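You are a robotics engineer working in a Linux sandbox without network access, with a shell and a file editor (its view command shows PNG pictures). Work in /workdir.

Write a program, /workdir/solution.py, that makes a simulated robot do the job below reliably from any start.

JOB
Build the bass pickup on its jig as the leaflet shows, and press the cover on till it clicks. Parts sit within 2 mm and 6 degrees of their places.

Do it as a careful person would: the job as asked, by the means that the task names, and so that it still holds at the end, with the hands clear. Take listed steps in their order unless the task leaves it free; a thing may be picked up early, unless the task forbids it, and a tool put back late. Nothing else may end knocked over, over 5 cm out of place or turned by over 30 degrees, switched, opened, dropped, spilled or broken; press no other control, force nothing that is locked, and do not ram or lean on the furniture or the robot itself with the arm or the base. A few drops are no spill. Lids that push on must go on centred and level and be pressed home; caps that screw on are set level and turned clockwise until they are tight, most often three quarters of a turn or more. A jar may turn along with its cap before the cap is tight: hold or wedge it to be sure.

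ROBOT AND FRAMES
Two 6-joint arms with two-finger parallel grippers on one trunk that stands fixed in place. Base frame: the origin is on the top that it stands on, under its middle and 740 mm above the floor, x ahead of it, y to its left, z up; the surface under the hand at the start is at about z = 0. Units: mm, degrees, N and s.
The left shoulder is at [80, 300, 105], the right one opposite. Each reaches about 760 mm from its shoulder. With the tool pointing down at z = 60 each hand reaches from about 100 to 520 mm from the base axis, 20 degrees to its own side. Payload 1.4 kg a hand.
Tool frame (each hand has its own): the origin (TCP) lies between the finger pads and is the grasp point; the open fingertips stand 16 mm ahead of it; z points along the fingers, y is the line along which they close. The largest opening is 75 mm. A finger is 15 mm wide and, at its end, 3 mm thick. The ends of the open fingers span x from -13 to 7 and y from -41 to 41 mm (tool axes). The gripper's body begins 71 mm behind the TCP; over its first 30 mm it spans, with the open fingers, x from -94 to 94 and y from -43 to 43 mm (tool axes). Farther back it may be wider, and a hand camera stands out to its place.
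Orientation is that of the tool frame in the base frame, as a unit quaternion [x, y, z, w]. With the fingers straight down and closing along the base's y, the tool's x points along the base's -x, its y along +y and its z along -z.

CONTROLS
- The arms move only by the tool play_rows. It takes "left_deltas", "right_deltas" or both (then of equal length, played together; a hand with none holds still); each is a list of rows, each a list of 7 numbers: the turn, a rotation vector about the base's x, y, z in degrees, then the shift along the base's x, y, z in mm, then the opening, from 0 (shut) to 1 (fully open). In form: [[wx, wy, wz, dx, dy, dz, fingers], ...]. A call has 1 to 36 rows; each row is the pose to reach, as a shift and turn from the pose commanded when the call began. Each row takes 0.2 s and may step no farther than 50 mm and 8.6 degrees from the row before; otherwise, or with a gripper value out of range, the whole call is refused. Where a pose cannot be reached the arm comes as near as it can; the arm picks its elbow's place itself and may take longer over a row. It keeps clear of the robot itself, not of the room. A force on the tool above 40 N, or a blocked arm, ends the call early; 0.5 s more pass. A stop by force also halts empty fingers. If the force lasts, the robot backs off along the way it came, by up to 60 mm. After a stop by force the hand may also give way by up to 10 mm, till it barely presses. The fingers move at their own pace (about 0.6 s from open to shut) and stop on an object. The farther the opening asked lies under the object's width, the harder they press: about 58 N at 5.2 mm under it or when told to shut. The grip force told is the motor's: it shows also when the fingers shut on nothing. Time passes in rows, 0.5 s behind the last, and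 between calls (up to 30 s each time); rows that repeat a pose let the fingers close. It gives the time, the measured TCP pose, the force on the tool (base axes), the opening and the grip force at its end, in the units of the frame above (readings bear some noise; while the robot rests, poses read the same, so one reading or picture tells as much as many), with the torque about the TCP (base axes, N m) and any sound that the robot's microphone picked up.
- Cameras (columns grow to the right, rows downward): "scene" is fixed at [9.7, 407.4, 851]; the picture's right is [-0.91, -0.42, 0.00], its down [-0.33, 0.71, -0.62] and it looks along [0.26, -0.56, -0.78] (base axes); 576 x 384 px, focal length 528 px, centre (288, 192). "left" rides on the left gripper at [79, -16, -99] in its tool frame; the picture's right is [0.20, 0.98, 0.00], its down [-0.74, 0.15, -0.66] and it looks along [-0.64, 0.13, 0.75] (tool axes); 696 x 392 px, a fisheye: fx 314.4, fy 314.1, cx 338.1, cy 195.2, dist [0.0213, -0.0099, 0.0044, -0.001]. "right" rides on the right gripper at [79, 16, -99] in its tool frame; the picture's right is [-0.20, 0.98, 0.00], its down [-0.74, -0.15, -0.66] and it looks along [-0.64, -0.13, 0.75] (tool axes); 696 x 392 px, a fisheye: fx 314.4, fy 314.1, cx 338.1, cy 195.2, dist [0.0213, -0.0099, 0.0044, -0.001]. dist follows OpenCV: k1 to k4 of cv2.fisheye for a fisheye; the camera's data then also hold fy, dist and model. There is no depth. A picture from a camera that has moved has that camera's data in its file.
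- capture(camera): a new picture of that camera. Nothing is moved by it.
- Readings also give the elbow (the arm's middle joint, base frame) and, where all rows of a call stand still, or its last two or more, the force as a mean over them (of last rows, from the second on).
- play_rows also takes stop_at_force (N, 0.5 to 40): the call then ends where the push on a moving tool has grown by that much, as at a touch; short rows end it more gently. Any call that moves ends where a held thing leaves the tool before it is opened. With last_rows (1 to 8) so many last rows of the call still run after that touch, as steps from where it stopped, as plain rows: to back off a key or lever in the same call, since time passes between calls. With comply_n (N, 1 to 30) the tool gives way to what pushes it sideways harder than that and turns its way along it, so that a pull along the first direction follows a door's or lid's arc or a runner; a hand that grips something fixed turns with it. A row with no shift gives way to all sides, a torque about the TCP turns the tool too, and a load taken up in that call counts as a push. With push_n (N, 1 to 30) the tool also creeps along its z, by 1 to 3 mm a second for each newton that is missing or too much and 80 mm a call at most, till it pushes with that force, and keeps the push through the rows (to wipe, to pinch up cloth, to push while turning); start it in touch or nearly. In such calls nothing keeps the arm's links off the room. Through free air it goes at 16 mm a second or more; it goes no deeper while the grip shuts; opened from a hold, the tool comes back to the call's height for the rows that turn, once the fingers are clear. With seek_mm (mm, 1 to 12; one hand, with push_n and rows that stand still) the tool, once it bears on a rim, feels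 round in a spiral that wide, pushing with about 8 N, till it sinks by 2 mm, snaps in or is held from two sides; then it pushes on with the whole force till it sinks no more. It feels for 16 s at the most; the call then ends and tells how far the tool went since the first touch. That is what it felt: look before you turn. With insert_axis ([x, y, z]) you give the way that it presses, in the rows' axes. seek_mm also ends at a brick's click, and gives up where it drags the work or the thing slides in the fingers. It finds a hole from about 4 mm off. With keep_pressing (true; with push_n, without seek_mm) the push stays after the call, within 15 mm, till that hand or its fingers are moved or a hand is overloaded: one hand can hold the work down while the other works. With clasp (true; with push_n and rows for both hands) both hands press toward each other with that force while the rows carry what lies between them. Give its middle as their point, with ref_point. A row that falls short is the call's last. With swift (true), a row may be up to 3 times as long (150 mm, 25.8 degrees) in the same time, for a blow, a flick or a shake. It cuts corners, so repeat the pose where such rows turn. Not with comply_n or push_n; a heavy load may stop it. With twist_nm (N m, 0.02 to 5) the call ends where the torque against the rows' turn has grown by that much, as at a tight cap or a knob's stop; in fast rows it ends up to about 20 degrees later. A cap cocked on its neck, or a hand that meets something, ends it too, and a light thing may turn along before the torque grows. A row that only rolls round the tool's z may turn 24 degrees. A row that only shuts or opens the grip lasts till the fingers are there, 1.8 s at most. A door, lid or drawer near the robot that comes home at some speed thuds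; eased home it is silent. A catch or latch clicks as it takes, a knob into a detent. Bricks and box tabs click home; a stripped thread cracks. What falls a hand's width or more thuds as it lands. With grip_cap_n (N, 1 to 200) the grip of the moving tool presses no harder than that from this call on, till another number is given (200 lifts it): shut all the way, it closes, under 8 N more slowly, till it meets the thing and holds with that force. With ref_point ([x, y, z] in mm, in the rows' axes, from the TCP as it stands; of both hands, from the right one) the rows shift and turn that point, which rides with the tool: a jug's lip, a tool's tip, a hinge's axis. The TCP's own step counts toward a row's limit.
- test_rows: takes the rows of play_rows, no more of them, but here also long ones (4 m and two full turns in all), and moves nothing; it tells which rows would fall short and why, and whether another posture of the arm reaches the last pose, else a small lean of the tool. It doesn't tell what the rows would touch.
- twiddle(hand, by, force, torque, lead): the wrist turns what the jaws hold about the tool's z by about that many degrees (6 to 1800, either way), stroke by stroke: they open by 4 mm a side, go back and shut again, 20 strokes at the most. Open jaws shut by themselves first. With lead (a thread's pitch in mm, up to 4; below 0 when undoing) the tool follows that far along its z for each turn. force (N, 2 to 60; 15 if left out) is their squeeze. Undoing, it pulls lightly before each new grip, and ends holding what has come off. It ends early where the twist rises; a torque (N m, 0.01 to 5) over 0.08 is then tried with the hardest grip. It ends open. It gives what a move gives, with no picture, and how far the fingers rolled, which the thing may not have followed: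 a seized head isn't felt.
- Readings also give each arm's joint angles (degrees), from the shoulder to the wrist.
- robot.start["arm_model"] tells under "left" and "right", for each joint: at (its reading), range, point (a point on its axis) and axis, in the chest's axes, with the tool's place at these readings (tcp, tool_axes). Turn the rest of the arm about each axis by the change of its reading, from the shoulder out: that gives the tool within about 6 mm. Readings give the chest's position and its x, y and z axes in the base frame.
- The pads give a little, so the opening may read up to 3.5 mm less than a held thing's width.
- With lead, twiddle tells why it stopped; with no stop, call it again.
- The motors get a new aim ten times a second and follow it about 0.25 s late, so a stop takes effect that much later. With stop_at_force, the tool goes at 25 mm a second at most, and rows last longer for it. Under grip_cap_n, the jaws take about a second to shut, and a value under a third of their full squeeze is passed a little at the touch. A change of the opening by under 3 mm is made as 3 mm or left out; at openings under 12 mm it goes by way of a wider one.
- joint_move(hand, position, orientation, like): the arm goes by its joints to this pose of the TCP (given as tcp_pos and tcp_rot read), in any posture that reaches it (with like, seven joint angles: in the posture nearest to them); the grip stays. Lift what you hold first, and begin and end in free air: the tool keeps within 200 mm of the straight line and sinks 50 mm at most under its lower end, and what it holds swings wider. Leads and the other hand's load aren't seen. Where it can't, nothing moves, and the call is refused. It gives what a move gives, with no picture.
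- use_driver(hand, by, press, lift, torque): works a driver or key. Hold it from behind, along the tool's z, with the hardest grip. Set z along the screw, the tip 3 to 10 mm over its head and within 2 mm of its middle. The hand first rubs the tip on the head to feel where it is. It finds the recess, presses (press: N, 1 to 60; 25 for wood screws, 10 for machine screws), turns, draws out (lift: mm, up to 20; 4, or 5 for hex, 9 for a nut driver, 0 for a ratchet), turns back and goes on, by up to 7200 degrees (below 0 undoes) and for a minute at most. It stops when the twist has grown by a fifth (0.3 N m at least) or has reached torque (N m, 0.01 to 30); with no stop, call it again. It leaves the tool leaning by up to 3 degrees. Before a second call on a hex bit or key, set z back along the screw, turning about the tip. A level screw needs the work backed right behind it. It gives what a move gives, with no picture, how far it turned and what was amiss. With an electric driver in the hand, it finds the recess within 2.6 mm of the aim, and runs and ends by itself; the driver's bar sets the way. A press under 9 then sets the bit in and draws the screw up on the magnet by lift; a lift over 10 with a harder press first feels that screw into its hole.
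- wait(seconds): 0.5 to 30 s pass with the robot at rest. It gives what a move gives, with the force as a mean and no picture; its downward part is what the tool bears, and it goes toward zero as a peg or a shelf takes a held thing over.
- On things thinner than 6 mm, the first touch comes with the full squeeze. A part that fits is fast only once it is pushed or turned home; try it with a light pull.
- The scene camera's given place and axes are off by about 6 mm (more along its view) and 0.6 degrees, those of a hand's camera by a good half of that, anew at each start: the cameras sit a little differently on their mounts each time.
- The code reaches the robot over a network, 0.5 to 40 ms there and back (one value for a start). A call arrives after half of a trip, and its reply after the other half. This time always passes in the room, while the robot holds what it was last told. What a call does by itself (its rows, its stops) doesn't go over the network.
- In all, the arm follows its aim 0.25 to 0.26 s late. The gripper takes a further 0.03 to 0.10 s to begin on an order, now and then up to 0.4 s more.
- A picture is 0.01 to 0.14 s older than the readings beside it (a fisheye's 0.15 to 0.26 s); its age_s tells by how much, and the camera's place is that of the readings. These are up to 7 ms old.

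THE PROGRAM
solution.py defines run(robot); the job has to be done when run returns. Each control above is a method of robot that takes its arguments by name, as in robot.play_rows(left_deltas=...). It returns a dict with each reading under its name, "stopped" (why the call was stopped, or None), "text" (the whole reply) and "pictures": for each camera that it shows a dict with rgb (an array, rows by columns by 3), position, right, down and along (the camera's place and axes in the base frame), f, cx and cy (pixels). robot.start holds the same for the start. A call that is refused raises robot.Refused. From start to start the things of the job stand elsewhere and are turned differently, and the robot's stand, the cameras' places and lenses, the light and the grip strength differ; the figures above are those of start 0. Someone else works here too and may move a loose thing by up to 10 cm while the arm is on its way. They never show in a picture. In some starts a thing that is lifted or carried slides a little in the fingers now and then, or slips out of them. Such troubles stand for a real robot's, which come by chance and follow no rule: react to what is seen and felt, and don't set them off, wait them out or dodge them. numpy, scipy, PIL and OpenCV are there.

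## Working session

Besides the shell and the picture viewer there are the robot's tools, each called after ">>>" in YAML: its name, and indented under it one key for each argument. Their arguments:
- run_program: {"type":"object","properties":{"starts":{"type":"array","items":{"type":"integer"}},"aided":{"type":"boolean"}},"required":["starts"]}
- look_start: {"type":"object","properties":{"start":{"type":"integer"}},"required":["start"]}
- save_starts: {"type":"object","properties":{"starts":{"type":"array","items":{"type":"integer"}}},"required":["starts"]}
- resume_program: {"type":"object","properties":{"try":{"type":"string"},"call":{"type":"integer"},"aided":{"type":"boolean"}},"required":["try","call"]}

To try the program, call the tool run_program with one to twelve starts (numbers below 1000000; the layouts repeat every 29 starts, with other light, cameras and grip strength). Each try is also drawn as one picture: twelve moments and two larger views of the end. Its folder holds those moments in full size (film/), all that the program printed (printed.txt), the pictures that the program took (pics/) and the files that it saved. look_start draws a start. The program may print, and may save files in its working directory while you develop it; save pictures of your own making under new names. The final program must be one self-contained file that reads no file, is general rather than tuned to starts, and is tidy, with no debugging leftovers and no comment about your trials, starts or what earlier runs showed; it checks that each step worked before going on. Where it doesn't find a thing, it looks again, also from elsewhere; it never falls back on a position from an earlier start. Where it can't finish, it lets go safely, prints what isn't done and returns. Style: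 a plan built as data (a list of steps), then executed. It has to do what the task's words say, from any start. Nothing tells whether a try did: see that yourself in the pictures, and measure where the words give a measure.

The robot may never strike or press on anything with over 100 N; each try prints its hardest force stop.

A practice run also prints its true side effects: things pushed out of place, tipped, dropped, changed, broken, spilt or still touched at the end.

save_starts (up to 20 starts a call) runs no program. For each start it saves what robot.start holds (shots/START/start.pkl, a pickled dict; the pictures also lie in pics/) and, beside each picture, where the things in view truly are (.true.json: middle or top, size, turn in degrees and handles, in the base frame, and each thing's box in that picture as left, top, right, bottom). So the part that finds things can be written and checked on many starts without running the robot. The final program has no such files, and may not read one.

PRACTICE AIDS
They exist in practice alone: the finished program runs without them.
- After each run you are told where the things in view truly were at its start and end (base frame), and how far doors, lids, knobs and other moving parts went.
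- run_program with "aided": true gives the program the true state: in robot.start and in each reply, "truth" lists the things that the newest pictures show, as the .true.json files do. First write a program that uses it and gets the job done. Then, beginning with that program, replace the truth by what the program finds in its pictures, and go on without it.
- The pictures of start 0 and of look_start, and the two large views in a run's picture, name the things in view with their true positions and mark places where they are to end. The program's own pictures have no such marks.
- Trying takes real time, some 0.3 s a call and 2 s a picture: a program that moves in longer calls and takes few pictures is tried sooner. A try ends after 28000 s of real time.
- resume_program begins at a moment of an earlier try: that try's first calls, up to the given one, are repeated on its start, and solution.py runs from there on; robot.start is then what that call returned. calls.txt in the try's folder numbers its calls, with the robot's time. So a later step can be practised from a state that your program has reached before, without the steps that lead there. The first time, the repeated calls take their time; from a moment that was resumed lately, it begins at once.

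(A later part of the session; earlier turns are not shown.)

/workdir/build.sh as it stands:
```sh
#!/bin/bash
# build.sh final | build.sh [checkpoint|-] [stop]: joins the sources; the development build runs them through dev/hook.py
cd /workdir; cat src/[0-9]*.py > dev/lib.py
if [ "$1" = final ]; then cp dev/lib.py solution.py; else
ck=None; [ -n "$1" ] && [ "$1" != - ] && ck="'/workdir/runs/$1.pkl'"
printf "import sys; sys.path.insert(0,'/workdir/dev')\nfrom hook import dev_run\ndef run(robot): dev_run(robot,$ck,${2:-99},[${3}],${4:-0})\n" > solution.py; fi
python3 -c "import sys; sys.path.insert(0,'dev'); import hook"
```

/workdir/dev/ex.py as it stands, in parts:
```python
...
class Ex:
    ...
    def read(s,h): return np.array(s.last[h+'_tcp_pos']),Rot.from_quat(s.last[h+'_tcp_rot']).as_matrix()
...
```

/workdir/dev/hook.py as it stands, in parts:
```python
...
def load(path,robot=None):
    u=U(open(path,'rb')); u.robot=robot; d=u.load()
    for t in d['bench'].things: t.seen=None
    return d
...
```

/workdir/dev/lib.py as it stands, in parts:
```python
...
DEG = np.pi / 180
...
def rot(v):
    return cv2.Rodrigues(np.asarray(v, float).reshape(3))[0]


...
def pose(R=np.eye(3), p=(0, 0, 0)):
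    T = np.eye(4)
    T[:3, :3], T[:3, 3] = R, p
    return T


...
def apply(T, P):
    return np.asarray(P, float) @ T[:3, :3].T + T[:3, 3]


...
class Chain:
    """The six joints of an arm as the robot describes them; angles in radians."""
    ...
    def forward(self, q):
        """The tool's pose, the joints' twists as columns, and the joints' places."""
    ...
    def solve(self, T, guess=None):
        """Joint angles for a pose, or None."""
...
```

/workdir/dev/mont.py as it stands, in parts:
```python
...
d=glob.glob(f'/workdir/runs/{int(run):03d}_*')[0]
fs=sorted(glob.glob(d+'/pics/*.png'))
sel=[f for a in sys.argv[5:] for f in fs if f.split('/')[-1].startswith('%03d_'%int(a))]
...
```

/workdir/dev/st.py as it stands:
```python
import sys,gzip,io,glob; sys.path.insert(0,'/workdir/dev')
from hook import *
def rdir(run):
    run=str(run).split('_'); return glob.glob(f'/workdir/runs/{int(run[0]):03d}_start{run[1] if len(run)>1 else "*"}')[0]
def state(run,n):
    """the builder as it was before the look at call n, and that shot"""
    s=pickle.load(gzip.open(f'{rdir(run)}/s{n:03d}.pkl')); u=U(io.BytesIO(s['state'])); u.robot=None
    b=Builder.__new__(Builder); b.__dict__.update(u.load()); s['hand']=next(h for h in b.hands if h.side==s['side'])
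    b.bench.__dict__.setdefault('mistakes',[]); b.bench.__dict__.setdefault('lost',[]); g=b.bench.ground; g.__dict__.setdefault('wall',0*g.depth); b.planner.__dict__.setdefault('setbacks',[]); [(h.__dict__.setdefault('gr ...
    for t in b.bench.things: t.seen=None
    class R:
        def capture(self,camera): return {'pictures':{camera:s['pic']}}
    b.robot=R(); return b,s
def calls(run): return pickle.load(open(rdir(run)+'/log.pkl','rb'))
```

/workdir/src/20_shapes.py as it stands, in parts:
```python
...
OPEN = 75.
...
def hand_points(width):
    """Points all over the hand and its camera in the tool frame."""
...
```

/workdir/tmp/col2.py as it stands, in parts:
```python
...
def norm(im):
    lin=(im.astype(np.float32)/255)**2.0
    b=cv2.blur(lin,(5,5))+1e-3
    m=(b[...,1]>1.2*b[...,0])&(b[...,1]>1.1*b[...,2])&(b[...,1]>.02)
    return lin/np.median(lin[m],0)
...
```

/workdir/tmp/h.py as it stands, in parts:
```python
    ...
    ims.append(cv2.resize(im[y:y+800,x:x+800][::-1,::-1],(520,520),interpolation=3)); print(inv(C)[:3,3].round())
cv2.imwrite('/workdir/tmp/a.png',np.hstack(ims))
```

>>> run_program:
  starts: [101,102,103,104,105,106,107,108,109,110,111,112]

```text
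start 101: the program ran to its end; ended at 831 s after 687 calls; force stops 0; side effects: none; picture: runs/030_start101/film.png
truly, at the start (base frame, mm): brass base plate middle [185.0, -90.0, 16.0], turned 111.0 degrees; alnico bar middle [358.0, 135.0, 18.0], turned -90.0 degrees; wound coil middle [186.0, -153.0, 6.0], turned -148.0 degrees; wound coil middle [481.0, 22.0, 6.0], turned 83.0 degrees; pole piece middle [389.0, -149.0, 11.0], turned -148.0 degrees; pole piece middle [383.0, -266.0, 11.0], turned -13.0 degrees; pole piece middle [399.0, -51.0, 11.0], turned 18.0 degrees; pole piece middle [425.0, 24.0, 11.0], turned -11.0 degrees; pole piece middle [135.0, -301.0, 11.0], turned 11.0 degrees; pole piece middle [347.0, -158.0, 11.0], turned -118.0 degrees; pole piece middle [357.0, -39.0, 20.0], turned -21.0 degrees; pole piece middle [472.0, -322.0, 11.0], turned 61.0 degrees; pickup cover middle [197.0, 148.0, 11.0], turned 115.0 degrees; knurled post nut middle [398.0, -385.0, 5.0], turned 90.0 degrees; knurled post nut middle [458.0, -385.0, 5.0], turned 90.0 degrees; brass saddle middle [318.0, -385.0, 8.0], turned -79.0 degrees
truly, at the end (base frame, mm): brass base plate middle [328.0, -50.0, 29.0], turned 90.0 degrees; wound coil middle [313.0, -50.0, 35.0], turned -90.0 degrees; wound coil middle [343.0, -50.0, 35.0], turned 90.0 degrees; pole piece middle [343.0, -79.0, 34.0], turned -125.0 degrees; pole piece middle [343.0, -60.0, 34.0], turned 16.0 degrees; pole piece middle [313.0, -59.0, 34.0], turned 21.0 degrees; pole piece middle [313.0, -22.0, 34.0], turned 25.0 degrees; pole piece middle [343.0, -21.0, 34.0], turned -173.0 degrees; pole piece middle [313.0, -40.0, 34.0], turned -94.0 degrees; pole piece middle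 [313.0, -78.0, 34.0], turned -4.0 degrees; pole piece middle [343.0, -41.0, 34.0], turned 174.0 degrees; pickup cover middle [328.0, -50.0, 33.0], turned 90.0 degrees; brass saddle middle [258.0, -445.0, 8.0], turned -84.0 degrees; brass saddle middle [258.0, -385.0, 8.0], turned -99.0 degrees; brass saddle middle [318.0, -445.0, 8.0], turned -94.0 degrees; brass saddle middle [318.0, -385.0, 8.0], turned -79.0 degrees
The pickup is built and its cover has clicked.

start 102: the program ran to its end; ended at 631 s after 546 calls; force stops 0; side effects: none; picture: runs/030_start102/film.png
truly, at the start (base frame, mm): brass base plate middle [245.0, 246.0, 14.0], turned -24.0 degrees; alnico bar middle [333.0, 393.0, 8.0], turned -82.0 degrees; wound coil middle [383.0, -27.0, 6.0], turned -43.0 degrees; wound coil middle [421.0, 120.0, 6.0], turned 89.0 degrees; pole piece middle [430.0, -106.0, 11.0], turned -174.0 degrees; pole piece middle [459.0, -50.0, 11.0], turned -22.0 degrees; pole piece middle [276.0, 149.0, 11.0], turned -99.0 degrees; pole piece middle [492.0, 117.0, 11.0], turned 83.0 degrees; pickup cover middle [366.0, 500.0, 11.0], turned -173.0 degrees; bridge bar middle [438.0, -195.0, 5.0], turned -90.0 degrees; brass saddle middle [318.0, -195.0, 8.0], turned -94.0 degrees; red bass body middle [383.0, -474.0, 32.0], turned -90.0 degrees; knurled post nut middle [398.0, -135.0, 5.0], turned 90.0 degrees; brass saddle middle [258.0, -195.0, 8.0], turned -84.0 degrees; knurled post nut middle [458.0, -135.0, 5.0], turned 90.0 degrees; brass saddle middle [318.0, -135.0, 8.0], turned -79.0 degrees
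truly, at the end (base frame, mm): brass base plate middle [328.0, 200.0, 29.0], turned -90.0 degrees; wound coil middle [343.0, 200.0, 35.0], turned -90.0 degrees; wound coil middle [313.0, 200.0, 35.0], turned 90.0 degrees; pole piece middle [343.0, 191.0, 34.0], turned 21.0 degrees; pole piece middle [313.0, 210.0, 34.0], turned -136.0 degrees; pole piece middle [343.0, 229.0, 34.0], turned -168.0 degrees; pole piece middle [343.0, 210.0, 34.0], turned -138.0 degrees; pole piece middle [313.0, 229.0, 34.0], turned 53.0 degrees; pole piece middle [343.0, 172.0, 34.0], turned 3.0 degrees; pole piece middle [313.0, 171.0, 34.0], turned -94.0 degrees; pole piece middle [313.0, 191.0, 34.0], turned 142.0 degrees; pickup cover middle [328.0, 200.0, 33.0], turned 90.0 degrees; red bass body middle [383.0, -474.0, 32.0], turned -90.0 degrees; brass saddle middle [258.0, -195.0, 8.0], turned -84.0 degrees; brass saddle middle [318.0, -195.0, 8.0], turned -94.0 degrees; brass saddle middle [258.0, -135.0, 8.0], turned -99.0 degrees
The pickup is built and its cover has clicked.

start 103: the program ran to its end; ended at 714 s after 609 calls; force stops 0; side effects: none; picture: runs/030_start103/film.png
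truly, at the start (base frame, mm): brass base plate middle [230.0, 191.0, 12.0], turned 61.0 degrees; alnico bar middle [358.0, 135.0, 18.0], turned -90.0 degrees; wound coil middle [417.0, -74.0, 6.0], turned -97.0 degrees; wound coil middle [128.0, -147.0, 6.0], turned 105.0 degrees; pole piece middle [474.0, -128.0, 11.0], turned -108.0 degrees; pole piece middle [447.0, -166.0, 11.0], turned -143.0 degrees; pole piece middle [464.0, 41.0, 11.0], turned 21.0 degrees; pole piece middle [349.0, -216.0, 11.0], turned -97.0 degrees; pole piece middle [516.0, 47.0, 11.0], turned -142.0 degrees; pole piece middle [445.0, -204.0, 11.0], turned 63.0 degrees; pickup cover middle [182.0, -36.0, 11.0], turned -175.0 degrees; knurled post nut middle [398.0, -385.0, 5.0], turned 90.0 degrees; knurled post nut middle [458.0, -385.0, 5.0], turned 90.0 degrees; brass saddle middle [318.0, -385.0, 8.0], turned -79.0 degrees; bridge bar middle [438.0, -445.0, 5.0], turned -90.0 degrees; brass saddle middle [258.0, -385.0, 8.0], turned -99.0 degrees
truly, at the end (base frame, mm): brass base plate middle [328.0, -50.0, 29.0], turned 90.0 degrees; alnico bar middle [327.0, -50.0, 26.0], turned -90.0 degrees; wound coil middle [313.0, -50.0, 35.0], turned -90.0 degrees; wound coil middle [342.0, -50.0, 35.0], turned 90.0 degrees; pole piece middle [313.0, -21.0, 34.0], turned -125.0 degrees; pole piece middle [343.0, -78.0, 34.0], turned -120.0 degrees; pole piece middle [313.0, -59.0, 34.0], turned 6.0 degrees; pole piece middle [313.0, -40.0, 34.0], turned -139.0 degrees; pole piece middle [313.0, -78.0, 34.0], turned -71.0 degrees; pole piece middle [342.0, -40.0, 34.0], turned -110.0 degrees; pole piece middle [342.0, -21.0, 34.0], turned -165.0 degrees; pole piece middle [343.0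, -59.0, 34.0], turned 84.0 degrees; pickup cover middle [328.0, -50.0, 33.0], turned -90.0 degrees; brass saddle middle [258.0, -445.0, 8.0], turned -84.0 degrees; brass saddle middle [258.0, -385.0, 8.0], turned -99.0 degrees; brass saddle middle [318.0, -445.0, 8.0], turned -94.0 degrees
Trying again: the base plate can't be set down as it is held.
The pickup is built and its cover has clicked.

start 104: the program ran to its end; ended at 802 s after 675 calls; force stops 0; side effects: none; picture: runs/030_start104/film.png
truly, at the start (base frame, mm): brass base plate middle [312.0, 389.0, 9.0], turned -101.0 degrees; alnico bar middle [234.0, 397.0, 8.0], turned -87.0 degrees; wound coil middle [156.0, 100.0, 6.0], turned 15.0 degrees; wound coil middle [306.0, 45.0, 6.0], turned -21.0 degrees; pole piece middle [128.0, 268.0, 11.0], turned 163.0 degrees; pole piece middle [392.0, -6.0, 11.0], turned 178.0 degrees; pole piece middle [301.0, -19.0, 11.0], turned 160.0 degrees; pole piece middle [131.0, 159.0, 11.0], turned -38.0 degrees; pole piece middle [391.0, 101.0, 11.0], turned 90.0 degrees; pole piece middle [237.0, 293.0, 5.0], turned -177.0 degrees; pole piece middle [26.0, 104.0, 11.0], turned -57.0 degrees; pole piece middle [116.0, 28.0, 11.0], turned 71.0 degrees; pickup cover middle [329.0, 227.0, 11.0], turned 26.0 degrees; bridge leaflet middle [542.0, -330.0, 133.0], turned -90.0 degrees; bridge bar middle [338.0, -195.0, 5.0], turned -90.0 degrees; pickup leaflet middle [542.0, 200.0, 133.0], turned -90.0 degrees
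truly, at the end (base frame, mm): brass base plate middle [228.0, 200.0, 29.0], turned 90.0 degrees; wound coil middle [213.0, 201.0, 35.0], turned -90.0 degrees; pole piece middle [243.0, 191.0, 34.0], turned 65.0 degrees; pole piece middle [213.0, 210.0, 34.0], turned -107.0 degrees; pole piece middle [213.0, 191.0, 34.0], turned 178.0 degrees; pole piece middle [243.0, 172.0, 34.0], turned -21.0 degrees; pole piece middle [243.0, 210.0, 34.0], turned 140.0 degrees; pole piece middle [213.0, 229.0, 34.0], turned -153.0 degrees; pole piece middle [213.0, 172.0, 34.0], turned -52.0 degrees; pole piece middle [243.0, 229.0, 34.0], turned 128.0 degrees; pickup cover middle [228.0, 200.0, 33.0], turned -90.0 degrees; red bass body middle [283.0, -474.0, 32.0], turned -90.0 degrees; bridge bar middle [338.0, -195.0, 5.0], turned -90.0 degrees; brass saddle middle [158.0, -135.0, 8.0], turned -99.0 degrees; brass saddle middle [218.0, -135.0, 8.0], turned -79.0 degrees; knurled post nut middle [298.0, -135.0, 5.0], turned 90.0 degrees
Trying again: the pole piece can't be set down as it is held.
Trying again: no hand gets at the pole piece.
Trying again: the fingers have missed the pole piece.
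The pickup is built and its cover has clicked.

start 105: the program ran to its end; ended at 719 s after 653 calls; force stops 0; side effects: none; picture: runs/030_start105/film.png
truly, at the start (base frame, mm): brass base plate middle [247.0, 212.0, 19.0], turned 120.0 degrees; alnico bar middle [336.0, 141.0, 8.0], turned -98.0 degrees; wound coil middle [126.0, -139.0, 6.0], turned -75.0 degrees; wound coil middle [386.0, -222.0, 6.0], turned 33.0 degrees; pole piece middle [374.0, -299.0, 11.0], turned -176.0 degrees; pole piece middle [400.0, 55.0, 11.0], turned 167.0 degrees; pole piece middle [257.0, -71.0, 11.0], turned 105.0 degrees; pickup cover middle [424.0, -1.0, 11.0], turned -174.0 degrees; knurled post nut middle [398.0, -385.0, 5.0], turned 90.0 degrees; knurled post nut middle [458.0, -385.0, 5.0], turned 90.0 degrees; brass saddle middle [318.0, -385.0, 8.0], turned -79.0 degrees; bridge bar middle [438.0, -445.0, 5.0], turned -90.0 degrees; brass saddle middle [258.0, -385.0, 8.0], turned -99.0 degrees; brass saddle middle [318.0, -445.0, 8.0], turned -94.0 degrees; brass saddle middle [258.0, -445.0, 8.0], turned -84.0 degrees; pickup leaflet middle [639.0, -31.0, 133.0], turned -93.0 degrees
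truly, at the end (base frame, mm): brass base plate middle [328.0, -50.0, 29.0], turned 90.0 degrees; alnico bar middle [328.0, -51.0, 26.0], turned 90.0 degrees; wound coil middle [343.0, -50.0, 35.0], turned -90.0 degrees; wound coil middle [313.0, -50.0, 35.0], turned 90.0 degrees; pole piece middle [343.0, -60.0, 34.0], turned -62.0 degrees; pole piece middle [313.0, -60.0, 34.0], turned 45.0 degrees; pole piece middle [343.0, -22.0, 34.0], turned -1.0 degrees; pole piece middle [343.0, -79.0, 34.0], turned 63.0 degrees; pole piece middle [313.0, -79.0, 34.0], turned 99.0 degrees; pole piece middle [313.0, -22.0, 34.0], turned -173.0 degrees; pole piece middle [313.0, -41.0, 34.0], turned 135.0 degrees; pickup cover middle [328.0, -50.0, 33.0], turned -90.0 degrees; brass saddle middle [258.0, -445.0, 8.0], turned -84.0 degrees; brass saddle middle [258.0, -385.0, 8.0], turned -99.0 degrees; brass saddle middle [318.0, -445.0, 8.0], turned -94.0 degrees; brass saddle middle [318.0, -385.0, 8.0], turned -79.0 degrees
Trying again: the right arm stopped (stopped in row 15 (right hand): the arm was blocked (arm near the robot's body); the commanded pose is now the measured one).
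The pickup is built and its cover has clicked.

start 106: the program ran to its end; ended at 679 s after 636 calls; force stops 0; side effects: none; picture: runs/030_start106/film.png
truly, at the start (base frame, mm): brass base plate middle [170.0, 179.0, 9.0], turned -1.0 degrees; alnico bar middle [358.0, 235.0, 18.0], turned -90.0 degrees; wound coil middle [176.0, -113.0, 6.0], turned -105.0 degrees; wound coil middle [203.0, 103.0, 6.0], turned 28.0 degrees; pole piece middle [301.0, 24.0, 20.0], turned -101.0 degrees; pole piece middle [321.0, -182.0, 11.0], turned 130.0 degrees; pole piece middle [412.0, 30.0, 11.0], turned 51.0 degrees; pole piece middle [500.0, -206.0, 11.0], turned 85.0 degrees; pole piece middle [396.0, -143.0, 11.0], turned 167.0 degrees; pole piece middle [279.0, -250.0, 11.0], turned 1.0 degrees; pickup cover middle [421.0, -64.0, 11.0], turned 59.0 degrees; knurled post nut middle [398.0, -285.0, 5.0], turned 90.0 degrees; knurled post nut middle [458.0, -285.0, 5.0], turned 90.0 degrees; bridge bar middle [438.0, -345.0, 5.0], turned -90.0 degrees; brass saddle middle [318.0, -285.0, 8.0], turned -79.0 degrees; brass saddle middle [318.0, -345.0, 8.0], turned -94.0 degrees
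truly, at the end (base frame, mm): brass base plate middle [328.0, 50.0, 29.0], turned -90.0 degrees; alnico bar middle [328.0, 50.0, 26.0], turned -90.0 degrees; wound coil middle [343.0, 50.0, 35.0], turned -90.0 degrees; wound coil middle [313.0, 50.0, 35.0], turned -90.0 degrees; pole piece middle [313.0, 79.0, 34.0], turned -97.0 degrees; pole piece middle [313.0, 41.0, 34.0], turned 17.0 degrees; pole piece middle [343.0, 41.0, 34.0], turned 57.0 degrees; pole piece middle [313.0, 60.0, 34.0], turned 39.0 degrees; pole piece middle [312.0, 22.0, 34.0], turned -69.0 degrees; pole piece middle [343.0, 22.0, 34.0], turned 101.0 degrees; pole piece middle [343.0, 79.0, 34.0], turned 140.0 degrees; pickup cover middle [328.0, 50.0, 33.0], turned 90.0 degrees; brass saddle middle [258.0, -345.0, 8.0], turned -84.0 degrees; brass saddle middle [318.0, -345.0, 8.0], turned -94.0 degrees; brass saddle middle [258.0, -285.0, 8.0], turned -99.0 degrees; brass saddle middle [318.0, -285.0, 8.0], turned -79.0 degrees
The pickup is built and its cover has clicked.

start 107: the program ran to its end; ended at 712 s after 669 calls; force stops 0; side effects: none; picture: runs/030_start107/film.png
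truly, at the start (base frame, mm): brass base plate middle [245.0, 461.0, 26.0], turned -82.0 degrees; alnico bar middle [308.0, 435.0, 18.0], turned -90.0 degrees; wound coil middle [461.0, 287.0, 6.0], turned -75.0 degrees; wound coil middle [377.0, 14.0, 6.0], turned -32.0 degrees; pole piece middle [371.0, 350.0, 11.0], turned 130.0 degrees; pole piece middle [275.0, 150.0, 11.0], turned 148.0 degrees; pole piece middle [198.0, 357.0, 11.0], turned 109.0 degrees; pole piece middle [125.0, 122.0, 11.0], turned -80.0 degrees; pole piece middle [160.0, 305.0, 11.0], turned 37.0 degrees; pole piece middle [75.0, 61.0, 11.0], turned -5.0 degrees; pole piece middle [266.0, 321.0, 20.0], turned -144.0 degrees; pole piece middle [121.0, 203.0, 11.0], turned -29.0 degrees; pickup cover middle [358.0, 151.0, 11.0], turned 43.0 degrees; red bass body middle [333.0, -424.0, 32.0], turned -90.0 degrees; bridge leaflet middle [592.0, -280.0, 133.0], turned -90.0 degrees; bridge bar middle [388.0, -145.0, 5.0], turned -90.0 degrees
truly, at the end (base frame, mm): brass base plate middle [278.0, 250.0, 29.0], turned -90.0 degrees; wound coil middle [263.0, 250.0, 35.0], turned -90.0 degrees; wound coil middle [293.0, 250.0, 35.0], turned -90.0 degrees; pole piece middle [293.0, 222.0, 34.0], turned 101.0 degrees; pole piece middle [263.0, 222.0, 34.0], turned 149.0 degrees; pole piece middle [264.0, 279.0, 34.0], turned 33.0 degrees; pole piece middle [293.0, 260.0, 34.0], turned -27.0 degrees; pole piece middle [263.0, 241.0, 34.0], turned -41.0 degrees; pole piece middle [293.0, 279.0, 34.0], turned 47.0 degrees; pole piece middle [263.0, 260.0, 34.0], turned -157.0 degrees; pole piece middle [293.0, 241.0, 34.0], turned -28.0 degrees; pickup cover middle [278.0, 250.0, 33.0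], turned -90.0 degrees; red bass body middle [333.0, -424.0, 32.0], turned -90.0 degrees; bridge bar middle [388.0, -145.0, 5.0], turned -90.0 degrees; brass saddle middle [208.0, -85.0, 8.0], turned -99.0 degrees; brass saddle middle [268.0, -85.0, 8.0], turned -79.0 degrees
Trying again: the left arm stopped (stopped in row 10 (left hand): the arm was blocked (arm near the robot's body); the commanded pose is now the measured one).
The pickup is built and its cover has clicked.

start 108: the program ran to its end; ended at 684 s after 594 calls; force stops 0; side effects: none; picture: runs/030_start108/film.png
truly, at the start (base frame, mm): brass base plate middle [426.0, 413.0, 9.0], turned -121.0 degrees; alnico bar middle [358.0, 435.0, 18.0], turned -90.0 degrees; wound coil middle [489.0, 218.0, 6.0], turned -121.0 degrees; wound coil middle [382.0, 27.0, 6.0], turned 49.0 degrees; pole piece middle [215.0, -46.0, 11.0], turned -61.0 degrees; pole piece middle [260.0, -53.0, 11.0], turned 49.0 degrees; pole piece middle [128.0, 80.0, 11.0], turned 94.0 degrees; pole piece middle [238.0, 314.0, 11.0], turned 115.0 degrees; pole piece middle [309.0, 180.0, 20.0], turned -47.0 degrees; pole piece middle [248.0, 187.0, 11.0], turned -106.0 degrees; pole piece middle [392.0, 152.0, 11.0], turned 41.0 degrees; pole piece middle [204.0, 54.0, 11.0], turned 149.0 degrees; pickup cover middle [400.0, 273.0, 11.0], turned -92.0 degrees; red bass body middle [383.0, -424.0, 32.0], turned -90.0 degrees; bridge bar middle [438.0, -145.0, 5.0], turned -90.0 degrees; brass saddle middle [318.0, -145.0, 8.0], turned -94.0 degrees
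truly, at the end (base frame, mm): brass base plate middle [328.0, 250.0, 29.0], turned 90.0 degrees; wound coil middle [313.0, 250.0, 35.0], turned -90.0 degrees; wound coil middle [343.0, 250.0, 35.0], turned -90.0 degrees; pole piece middle [343.0, 222.0, 34.0], turned -15.0 degrees; pole piece middle [343.0, 241.0, 34.0], turned 93.0 degrees; pole piece middle [343.0, 260.0, 34.0], turned 153.0 degrees; pole piece middle [313.0, 241.0, 34.0], turned 87.0 degrees; pole piece middle [313.0, 279.0, 34.0], turned -22.0 degrees; pole piece middle [313.0, 222.0, 34.0], turned -82.0 degrees; pole piece middle [313.0, 260.0, 34.0], turned 54.0 degrees; pole piece middle [343.0, 279.0, 34.0], turned -161.0 degrees; pickup cover middle [328.0, 250.0, 33.0], turned -89.0 degrees; red bass body middle [383.0, -424.0, 32.0], turned -90.0 degrees; brass saddle middle [258.0, -145.0, 8.0], turned -84.0 degrees; brass saddle middle [318.0, -145.0, 8.0], turned -94.0 degrees; brass saddle middle [258.0, -85.0, 8.0], turned -99.0 degrees
Trying again: the left arm stopped (stopped in row 24 (left hand): the held thing left the tool; the commanded pose is now the measured one).
The pickup is built and its cover has clicked.

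start 109: the program ran to its end; ended at 844 s after 723 calls; force stops 0; side effects: none; picture: runs/030_start109/film.png
truly, at the start (base frame, mm): brass base plate middle [173.0, 26.0, 9.0], turned -176.0 degrees; alnico bar middle [337.0, 249.0, 8.0], turned -101.0 degrees; wound coil middle [359.0, -125.0, 6.0], turned 108.0 degrees; wound coil middle [462.0, 13.0, 6.0], turned -173.0 degrees; pole piece middle [267.0, 70.0, 11.0], turned -105.0 degrees; pole piece middle [283.0, -243.0, 11.0], turned 54.0 degrees; pole piece middle [124.0, -138.0, 11.0], turned -164.0 degrees; pole piece middle [239.0, 151.0, 11.0], turned 60.0 degrees; pole piece middle [245.0, 113.0, 11.0], turned -25.0 degrees; pole piece middle [515.0, -159.0, 11.0], turned 24.0 degrees; pole piece middle [427.0, -60.0, 11.0], turned 164.0 degrees; pole piece middle [362.0, 38.0, 20.0], turned -175.0 degrees; pickup cover middle [456.0, 138.0, 11.0], turned -112.0 degrees; knurled post nut middle [398.0, -285.0, 5.0], turned 90.0 degrees; knurled post nut middle [458.0, -285.0, 5.0], turned 90.0 degrees; bridge bar middle [438.0, -345.0, 5.0], turned -90.0 degrees
truly, at the end (base frame, mm): brass base plate middle [328.0, 50.0, 29.0], turned 90.0 degrees; wound coil middle [312.0, 50.0, 35.0], turned 90.0 degrees; wound coil middle [342.0, 50.0, 35.0], turned 90.0 degrees; pole piece middle [343.0, 78.0, 34.0], turned -79.0 degrees; pole piece middle [312.0, 40.0, 34.0], turned 48.0 degrees; pole piece middle [313.0, 21.0, 34.0], turned 179.0 degrees; pole piece middle [342.0, 21.0, 34.0], turned 55.0 degrees; pole piece middle [343.0, 59.0, 34.0], turned -10.0 degrees; pole piece middle [312.0, 79.0, 34.0], turned 54.0 degrees; pole piece middle [342.0, 40.0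, 34.0], turned 180.0 degrees; pole piece middle [312.0, 59.0, 34.0], turned -169.0 degrees; pickup cover middle [328.0, 50.0, 33.0], turned -90.0 degrees; brass saddle middle [258.0, -345.0, 8.0], turned -84.0 degrees; brass saddle middle [318.0, -345.0, 8.0], turned -94.0 degrees; brass saddle middle [258.0, -285.0, 8.0], turned -99.0 degrees; brass saddle middle [318.0, -285.0, 8.0], turned -79.0 degrees
Trying again: the coil can't be set down as it is held.
The pickup is built and its cover has clicked.

start 110: the program ran to its end; ended at 629 s after 554 calls; force stops 0; side effects: none; picture: runs/030_start110/film.png
truly, at the start (base frame, mm): brass base plate middle [274.0, 329.0, 16.0], turned -120.0 degrees; alnico bar middle [358.0, 435.0, 18.0], turned -90.0 degrees; wound coil middle [205.0, 171.0, 6.0], turned -97.0 degrees; wound coil middle [469.0, 119.0, 6.0], turned -9.0 degrees; pole piece middle [460.0, 193.0, 11.0], turned -157.0 degrees; pole piece middle [490.0, 411.0, 11.0], turned 28.0 degrees; pole piece middle [255.0, 219.0, 11.0], turned -130.0 degrees; pole piece middle [263.0, 170.0, 11.0], turned 8.0 degrees; pole piece middle [84.0, 39.0, 11.0], turned 66.0 degrees; pole piece middle [54.0, 82.0, 11.0], turned -51.0 degrees; pole piece middle [385.0, 105.0, 11.0], turned 52.0 degrees; pole piece middle [411.0, 24.0, 11.0], turned 47.0 degrees; pickup cover middle [426.0, 275.0, 11.0], turned 107.0 degrees; red bass body middle [383.0, -424.0, 32.0], turned -90.0 degrees; bridge bar middle [438.0, -145.0, 5.0], turned -90.0 degrees; brass saddle middle [318.0, -145.0, 8.0], turned -94.0 degrees
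truly, at the end (base frame, mm): brass base plate middle [328.0, 250.0, 29.0], turned 90.0 degrees; wound coil middle [343.0, 250.0, 35.0], turned -90.0 degrees; wound coil middle [313.0, 250.0, 35.0], turned -90.0 degrees; pole piece middle [343.0, 259.0, 34.0], turned 163.0 degrees; pole piece middle [313.0, 240.0, 34.0], turned -107.0 degrees; pole piece middle [343.0, 221.0, 34.0], turned -125.0 degrees; pole piece middle [343.0, 240.0, 34.0], turned 13.0 degrees; pole piece middle [313.0, 278.0, 34.0], turned 146.0 degrees; pole piece middle [313.0, 259.0, 34.0], turned 4.0 degrees; pole piece middle [343.0, 278.0, 34.0], turned 81.0 degrees; pole piece middle [313.0, 221.0, 34.0], turned -27.0 degrees; pickup cover middle [328.0, 250.0, 33.0], turned 90.0 degrees; red bass body middle [383.0, -424.0, 32.0], turned -90.0 degrees; brass saddle middle [318.0, -85.0, 8.0], turned -79.0 degrees; bridge bar middle [438.0, -145.0, 5.0], turned -90.0 degrees; knurled post nut middle [398.0, -85.0, 5.0], turned 90.0 degrees
The pickup is built and its cover has clicked.

start 111: the program ran to its end; ended at 744 s after 633 calls; force stops 0; side effects: none; picture: runs/030_start111/film.png
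truly, at the start (base frame, mm): brass base plate middle [274.0, 224.0, 12.0], turned 146.0 degrees; alnico bar middle [358.0, 135.0, 18.0], turned -90.0 degrees; wound coil middle [426.0, -215.0, 6.0], turned 178.0 degrees; wound coil middle [459.0, -10.0, 6.0], turned -126.0 degrees; pole piece middle [304.0, 22.0, 20.0], turned -90.0 degrees; pole piece middle [335.0, -162.0, 11.0], turned -179.0 degrees; pole piece middle [308.0, -347.0, 11.0], turned 104.0 degrees; pole piece middle [356.0, -95.0, 20.0], turned 61.0 degrees; pole piece middle [401.0, -131.0, 11.0], turned 64.0 degrees; pole piece middle [401.0, 38.0, 11.0], turned -146.0 degrees; pole piece middle [162.0, -99.0, 11.0], turned 18.0 degrees; pole piece middle [412.0, -283.0, 11.0], turned 9.0 degrees; pickup cover middle [163.0, 10.0, 11.0], turned -33.0 degrees; knurled post nut middle [398.0, -385.0, 5.0], turned 90.0 degrees; knurled post nut middle [458.0, -385.0, 5.0], turned 90.0 degrees; brass saddle middle [318.0, -385.0, 8.0], turned -79.0 degrees
truly, at the end (base frame, mm): brass base plate middle [328.0, -50.0, 29.0], turned 90.0 degrees; alnico bar middle [328.0, -50.0, 26.0], turned -90.0 degrees; wound coil middle [343.0, -50.0, 35.0], turned -90.0 degrees; wound coil middle [312.0, -50.0, 35.0], turned -90.0 degrees; pole piece middle [313.0, -60.0, 34.0], turned -105.0 degrees; pole piece middle [343.0, -22.0, 34.0], turned -162.0 degrees; pole piece middle [313.0, -79.0, 34.0], turned 73.0 degrees; pole piece middle [312.0, -22.0, 34.0], turned 94.0 degrees; pole piece middle [313.0, -41.0, 34.0], turned -93.0 degrees; pole piece middle [343.0, -41.0, 34.0], turned -14.0 degrees; pole piece middle [342.0, -60.0, 34.0], turned 55.0 degrees; pickup cover middle [328.0, -50.0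, 33.0], turned -90.0 degrees; brass saddle middle [258.0, -445.0, 8.0], turned -84.0 degrees; brass saddle middle [258.0, -385.0, 8.0], turned -99.0 degrees; brass saddle middle [318.0, -445.0, 8.0], turned -94.0 degrees; brass saddle middle [318.0, -385.0, 8.0], turned -79.0 degrees
The pickup is built and its cover has clicked.

start 112: the program ran to its end; ended at 657 s after 575 calls; force stops 0; side effects: none; picture: runs/030_start112/film.png
truly, at the start (base frame, mm): brass base plate middle [393.0, 247.0, 20.0], turned -111.0 degrees; alnico bar middle [358.0, 390.0, 18.0], turned -91.0 degrees; wound coil middle [387.0, 286.0, 6.0], turned 166.0 degrees; wound coil middle [159.0, 202.0, 6.0], turned 78.0 degrees; pole piece middle [179.0, -50.0, 11.0], turned -179.0 degrees; pole piece middle [506.0, 33.0, 11.0], turned -74.0 degrees; pole piece middle [511.0, 307.0, 11.0], turned 148.0 degrees; pole piece middle [244.0, 230.0, 11.0], turned 56.0 degrees; pole piece middle [205.0, 30.0, 11.0], turned 165.0 degrees; pole piece middle [366.0, 86.0, 11.0], turned -35.0 degrees; pole piece middle [236.0, 163.0, 11.0], turned 69.0 degrees; pole piece middle [425.0, -33.0, 11.0], turned -27.0 degrees; pickup cover middle [329.0, 528.0, 11.0], turned -65.0 degrees; bridge bar middle [438.0, -195.0, 5.0], turned -90.0 degrees; brass saddle middle [318.0, -195.0, 8.0], turned -94.0 degrees; red bass body middle [383.0, -474.0, 32.0], turned -90.0 degrees
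truly, at the end (base frame, mm): brass base plate middle [328.0, 200.0, 29.0], turned 90.0 degrees; wound coil middle [313.0, 201.0, 35.0], turned 90.0 degrees; wound coil middle [343.0, 200.0, 35.0], turned 90.0 degrees; pole piece middle [312.0, 229.0, 34.0], turned -120.0 degrees; pole piece middle [313.0, 191.0, 34.0], turned 0.0 degrees; pole piece middle [343.0, 229.0, 34.0], turned 35.0 degrees; pole piece middle [343.0, 191.0, 34.0], turned 60.0 degrees; pole piece middle [313.0, 172.0, 34.0], turned -160.0 degrees; pole piece middle [343.0, 172.0, 34.0], turned -35.0 degrees; pole piece middle [343.0, 210.0, 34.0], turned 84.0 degrees; pole piece middle [313.0, 210.0, 34.0], turned -90.0 degrees; pickup cover middle [328.0, 200.0, 33.0], turned -90.0 degrees; red bass body middle [383.0, -474.0, 32.0], turned -90.0 degrees; brass saddle middle [318.0, -195.0, 8.0], turned -94.0 degrees; brass saddle middle [258.0, -135.0, 8.0], turned -99.0 degrees; brass saddle middle [318.0, -135.0, 8.0], turned -79.0 degrees
The pickup is built and its cover has clicked.
```

```bash
cd /workdir; ls runs/030_start105 runs/030_start105/film; ls runs/030_start105/pics | tail -4; tail -8 runs/030_start105/calls.txt | cut -c1-150
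```

```text
runs/030_start105:
calls.txt
film
film.png
pics
printed.txt
solution.py

runs/030_start105/film:
00_0s.png
01_36s.png
02_62s.png
03_98s.png
04_137s.png
05_173s.png
06_242s.png
07_302s.png
08_414s.png
09_570s.png
10_632s.png
11_719s.png
669_right.json
669_right.png
687_right.json
687_right.png
646 704.7 s play_rows
647 706.0 s play_rows
648 707.3 s play_rows
649 708.6 s play_rows
650 710.0 s play_rows
651 711.3 s play_rows
652 713.4 s play_rows
653 719.1 s play_rows
```

```bash
cd /workdir; cat > dev/ends.py <<'E'
# ends.py run starts: the last two pictures of the program of each try
import sys,glob,cv2,numpy as np
rows=[]
for s in sys.argv[2:]:
    d=f'/workdir/runs/{int(sys.argv[1]):03d}_start{s}'; ps=sorted(glob.glob(d+'/pics/*.png'))
    ims=[cv2.imread(p)[::-1,::-1][40:340,130:560].copy() for p in (ps[-5],ps[-1])]+[cv2.resize(cv2.imread(sorted(glob.glob(d+'/film/*'))[-1]),(450,300))]
    cv2.putText(ims[0],s,(5,20),0,.7,(0,255,255),2); rows.append(np.hstack(ims))
cv2.imwrite('/workdir/tmp/a.png',np.vstack(rows))
E
python3 dev/ends.py 30 105 106 111; ls runs/030_start105/pics | wc -l
```

```text
224
```

View /workdir/tmp/a.png

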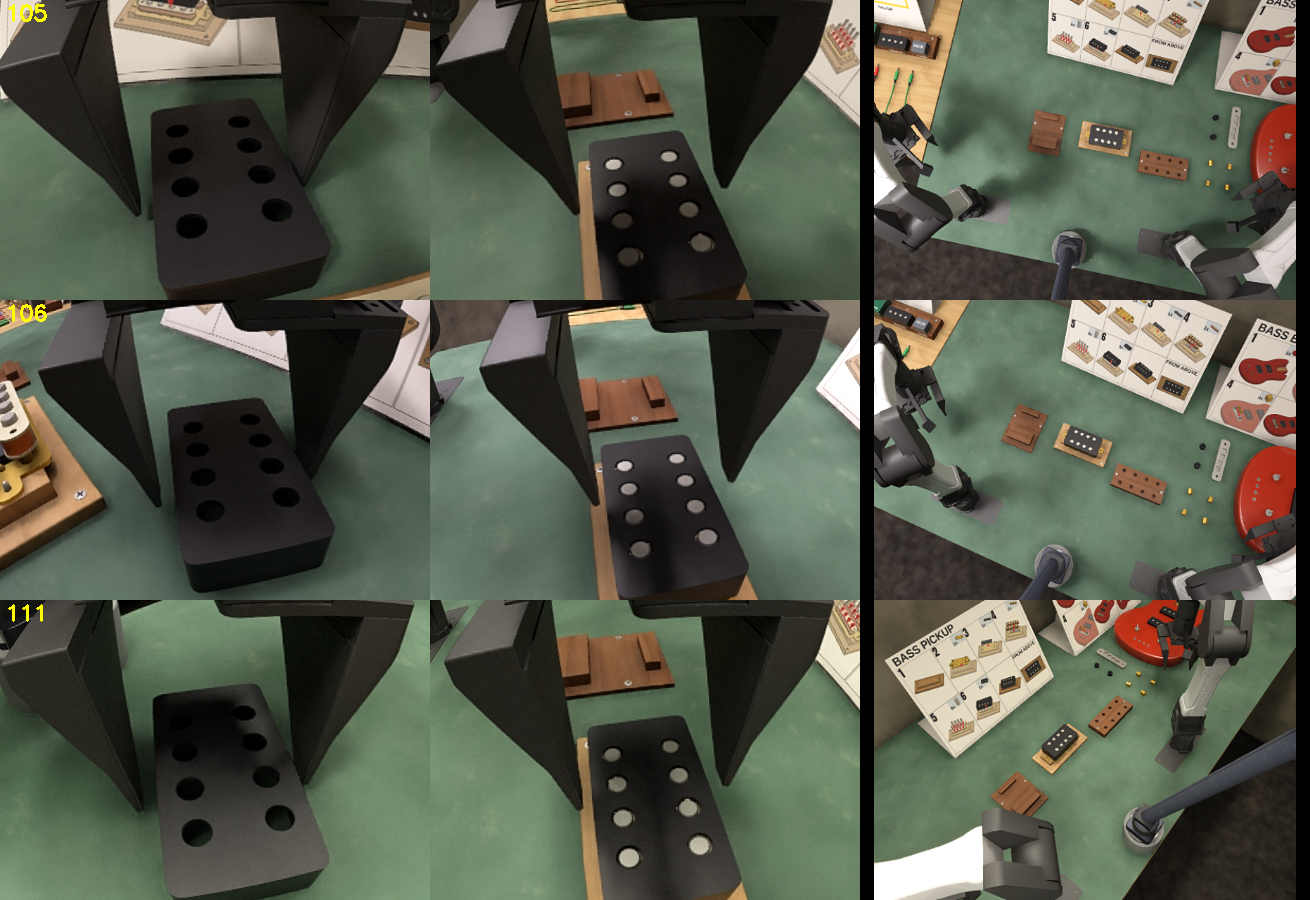

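```bash
cd /workdir; cp -r src src_030; grep -l "blocked" runs/*/dev.txt; grep -h "HEARD.*blocked" runs/*/dev.txt | cut -c1-200; grep -v "s play_rows$\|capture$\|test_rows$" runs/030_start105/calls.txt | head -5; cat > tmp/l.py <<'E'
import sys; sys.path.insert(0,'dev')
from st import *
L=calls('29_46')
np.set_printoptions(precision=1,suppress=True,linewidth=200)
b,s=state('29_46',221); h=s['hand']
print('aim',h.aim[:3,3],'read',h.read[:3,3], 'q',h.q/DEG)
rows=np.array(L[223][1]['left_deltas']); q=h.q
for r in rows:
    T=pose(rot(r[:3]*DEG)@h.aim[:3,:3],h.aim[:3,3]+r[3:6]); q=h.chain.solve(T,q); print(T[:3,3],q/DEG, h.chain.forward(q)[2][3:5].ravel())
print(L[223][2]['left_tcp_pos'],L[223][2]['left_joint angles'],L[223][2]['time']-L[219][2]['time'])
print(h.chain.limits.T/DEG)
E
python3 tmp/l.py
```

```text
runs/015_start17/dev.txt
runs/015_start2/dev.txt
runs/015_start6/dev.txt
runs/019_start17/dev.txt
runs/029_start46/dev.txt
285   HEARD None STOP stopped in row 13 (left hand): the arm was blocked (arm near the robot's body); the commanded pose is now the measured one [np.float64(0.9), np.float64(1.6)]
286   HEARD None STOP stopped in row 3 (left hand): the arm was blocked (arm near the robot's body); the commanded pose is now the measured one [np.float64(0.5), np.float64(1.3)]
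350   HEARD None STOP stopped in row 2 (right hand): the arm was blocked (hand on something outside); the commanded pose is now the measured one [np.float64(0.2), np.float64(3.2)]
365   HEARD None STOP stopped in row 2 (right hand): the arm was blocked (hand on something outside); the commanded pose is now the measured one [np.float64(1.2), np.float64(0.7)]
382   HEARD None STOP stopped in row 2 (right hand): the arm was blocked (hand on something outside); the commanded pose is now the measured one [np.float64(1.2), np.float64(2.6)]
397   HEARD None STOP stopped in row 3 (right hand): the arm was blocked (hand on something outside); the commanded pose is now the measured one [np.float64(0.5), np.float64(1.5)]
412   HEARD None STOP stopped in row 2 (right hand): the arm was blocked (hand on something outside); the commanded pose is now the measured one [np.float64(1.0), np.float64(1.2)]
429   HEARD None STOP stopped in row 2 (right hand): the arm was blocked (hand on something outside); the commanded pose is now the measured one [np.float64(0.4), np.float64(1.4)]
446   HEARD None STOP stopped in row 2 (right hand): the arm was blocked (hand on something outside); the commanded pose is now the measured one [np.float64(1.1), np.float64(1.5)]
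465   HEARD None STOP stopped in row 2 (right hand): the arm was blocked (hand on something outside); the commanded pose is now the measured one [np.float64(0.5), np.float64(2.6)]
484   HEARD None STOP stopped in row 2 (right hand): the arm was blocked (hand on something outside); the commanded pose is now the measured one [np.float64(0.7), np.float64(1.3)]
525   HEARD None STOP stopped in row 2 (right hand): the arm was blocked (hand on something outside); the commanded pose is now the measured one [np.float64(0.4), np.float64(1.9)]
544   HEARD None STOP stopped in row 2 (right hand): the arm was blocked (hand on something outside); the commanded pose is now the measured one [np.float64(0.5), np.float64(2.1)]
487   HEARD None STOP stopped in row 2 (right hand): the arm was blocked; the commanded pose is now the measured one [np.float64(0.4), np.float64(2.9)]
235   HEARD None STOP stopped in row 14 (left hand): the arm was blocked (arm near the robot's body); the commanded pose is now the measured one [np.float64(0.4), np.float64(1.4)]
224   HEARD None STOP stopped in row 10 (left hand): the arm was blocked (arm near the robot's body); the commanded pose is now the measured one [np.float64(0.5), np.float64(0.8)]
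aim [241.8 169.6  81.2] read [241.9 169.1  78.4] q [ 34.1  -0.4 115.6  64.2  88.9   4.4]
[241.9 169.2  84.8] [ 34.1  -0.7 114.4  65.7  88.9   4.4] [279.8 151.6 325.4 313.2 129.  251.9]
[226.2 183.6  84.8] [ 31.4  -1.9 116.4  68.6  87.3   6.8] [281.2 165.1 322.  311.4 146.7 246. ]
[210.4 198.   84.9] [ 28.3  -3.2 118.6  71.3  85.8   8.7] [282.4 180.7 317.4 309.2 166.3 239.3]
[194.7 212.3  85. ] [ 24.5  -4.5 121.2  73.8  84.4  10.3] [283.3 198.5 311.7 306.2 188.  231.8]
[179.1 226.7  85.1] [ 19.9  -5.8 123.9  76.2  83.1  11.3] [283.6 219.1 305.  302.3 212.3 223.6]
[163.4 241.1  85.3] [ 14.4  -7.  126.8  78.4  82.2  12. ] [282.9 243.1 297.4 296.8 239.6 214.8]
[155.6 248.3  85.4] [ 11.   -7.7 128.4  79.5  81.8  12.1] [282.  257.1 293.2 293.2 254.9 210.2]
[147.8 255.5  85.5] [  7.3  -8.2 129.9  80.6  81.7  12.1] [280.5 271.9 288.8 289.  270.8 205.4]
[140.  262.7  85.6] [  2.9  -8.8 131.4  81.6  81.6  12. ] [278.1 289.3 284.2 283.7 289.  200.5]
[132.2 269.9  85.7] [ -1.9  -9.2 133.   82.5  81.8  11.7] [274.7 307.5 279.4 277.4 307.5 195.6]
[133.  269.5  67.8] [ -0.8  -3.5 134.6  78.7  82.5  13.4] [287.8 303.4 252.5 285.3 303.4 168.7]
[133.  269.5  67.8] [ -0.8  -3.5 134.6  78.7  82.5  13.4] [287.8 303.4 252.5 285.3 303.4 168.7]
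[146.2, 258.3, 84.5] [5.8, -8.2, 0.0, 130.5, 80.5, 81.8, 12.0] 4.199999999999989
[[-143.  -83.   26.  -83.    7. -111.]
 [ 168.  113.  170.   83.  173.  111.]]
```

```bash
cd /workdir; ./build.sh - 99; cat > tmp/self.py <<'E'
import sys; sys.path.insert(0,'dev')
from st import *
np.set_printoptions(precision=1,suppress=True,linewidth=200)
HP=hand_points(OPEN); CAM=HP[-36:]; BODY=HP[:-36]
def seg(P,a,b):
    t=np.clip((P-a)@(b-a)/((b-a)@(b-a)),0,1); return np.linalg.norm(P-a-t[:,None]*(b-a),axis=1).min()
def gaps(ch,q):
    T,_,p=ch.forward(q); c,b=apply(T,CAM),apply(T,BODY)
    return np.array([seg(c,p[1],p[2]),seg(b,p[1],p[2]),seg(c,p[2],p[3]),seg(np.vstack([c,b]),ch.foot,p[1]),seg(np.vstack([c,b,p[2:]]),np.zeros(3),np.array([0,0,900.]))])
if __name__=='__main__':
  out=[]
  for d in sys.argv[1:]:
    for dd in sorted(glob.glob(f'runs/{d}*')):
        try: L=pickle.load(open(dd+'/log.pkl','rb')); H=load(dd+'/c0.pkl')['hands']
        except Exception as e: continue
        for n,(name,kw,r) in enumerate(L,1):
            if name!='play_rows': continue
            h=H[0] if 'left_deltas' in kw else H[1]; q=np.array(r[h.side+'_joint angles'])[Chain.JOINTS]*DEG
            tag='BLOCK' if r['stopped'] and 'body' in r['stopped'] else 'short' if "robot's body" in r['text'] else 'ok'
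            g=gaps(h.chain,q); out.append((tag,g))
            if tag=='BLOCK': print(dd[5:],n,tag,g,q/DEG,r[h.side+'_tcp_pos'])
  for tag in('ok','short'):
    G=np.array([g for t,g in out if t==tag]); print(tag,len(G)); print(np.percentile(G,[0,.1,.5,2,10,50],axis=0))
E
python3 tmp/self.py 015 019 02
```

```text
015_start17 285 BLOCK [ 80.1 169.5 128.4 114.9  11.6] [ 88.3  -7.9 118.3  67.   89.5  -0.2] [64.4, 98.8, 95.5]
015_start17 286 BLOCK [ 79.6 168.8 128.2 114.4  11.7] [ 88.6  -8.  118.4  67.1  89.4  -0.1] [63.2, 99.6, 95.2]
019_start17 235 BLOCK [ 25.9  54.8  96.2  50.3 243.8] [  8.4  -5.5 129.9  81.6  83.1  12. ] [142.6, 258.6, 83.9]
029_start46 224 BLOCK [ 25.4  56.6  98.5  52.6 244.3] [  5.8  -8.2 130.5  80.5  81.8  12. ] [146.2, 258.3, 84.5]
ok 35022
[[  3.9  42.4  80.5  36.4  13. ]
 [ 23.3  49.2  88.2  42.6  26.4]
 [ 43.9  81.8  91.2  51.3  42.6]
 [ 62.5 120.6  96.2  74.7  56. ]
 [ 88.1 157.1 107.7 129.2 149.1]
 [164.9 230.7 137.2 227.3 253.2]]
short 267
[[ 10.5  35.7  83.7  32.6  11.7]
 [ 11.2  38.6  83.7  34.8  11.8]
 [ 13.9  46.4  84.8  41.   12.1]
 [ 18.7  46.8  87.3  44.3  12.1]
 [ 37.1 115.2 128.2  56.1  12.4]
 [ 37.6 116.1 137.   57.1 284.7]]
```

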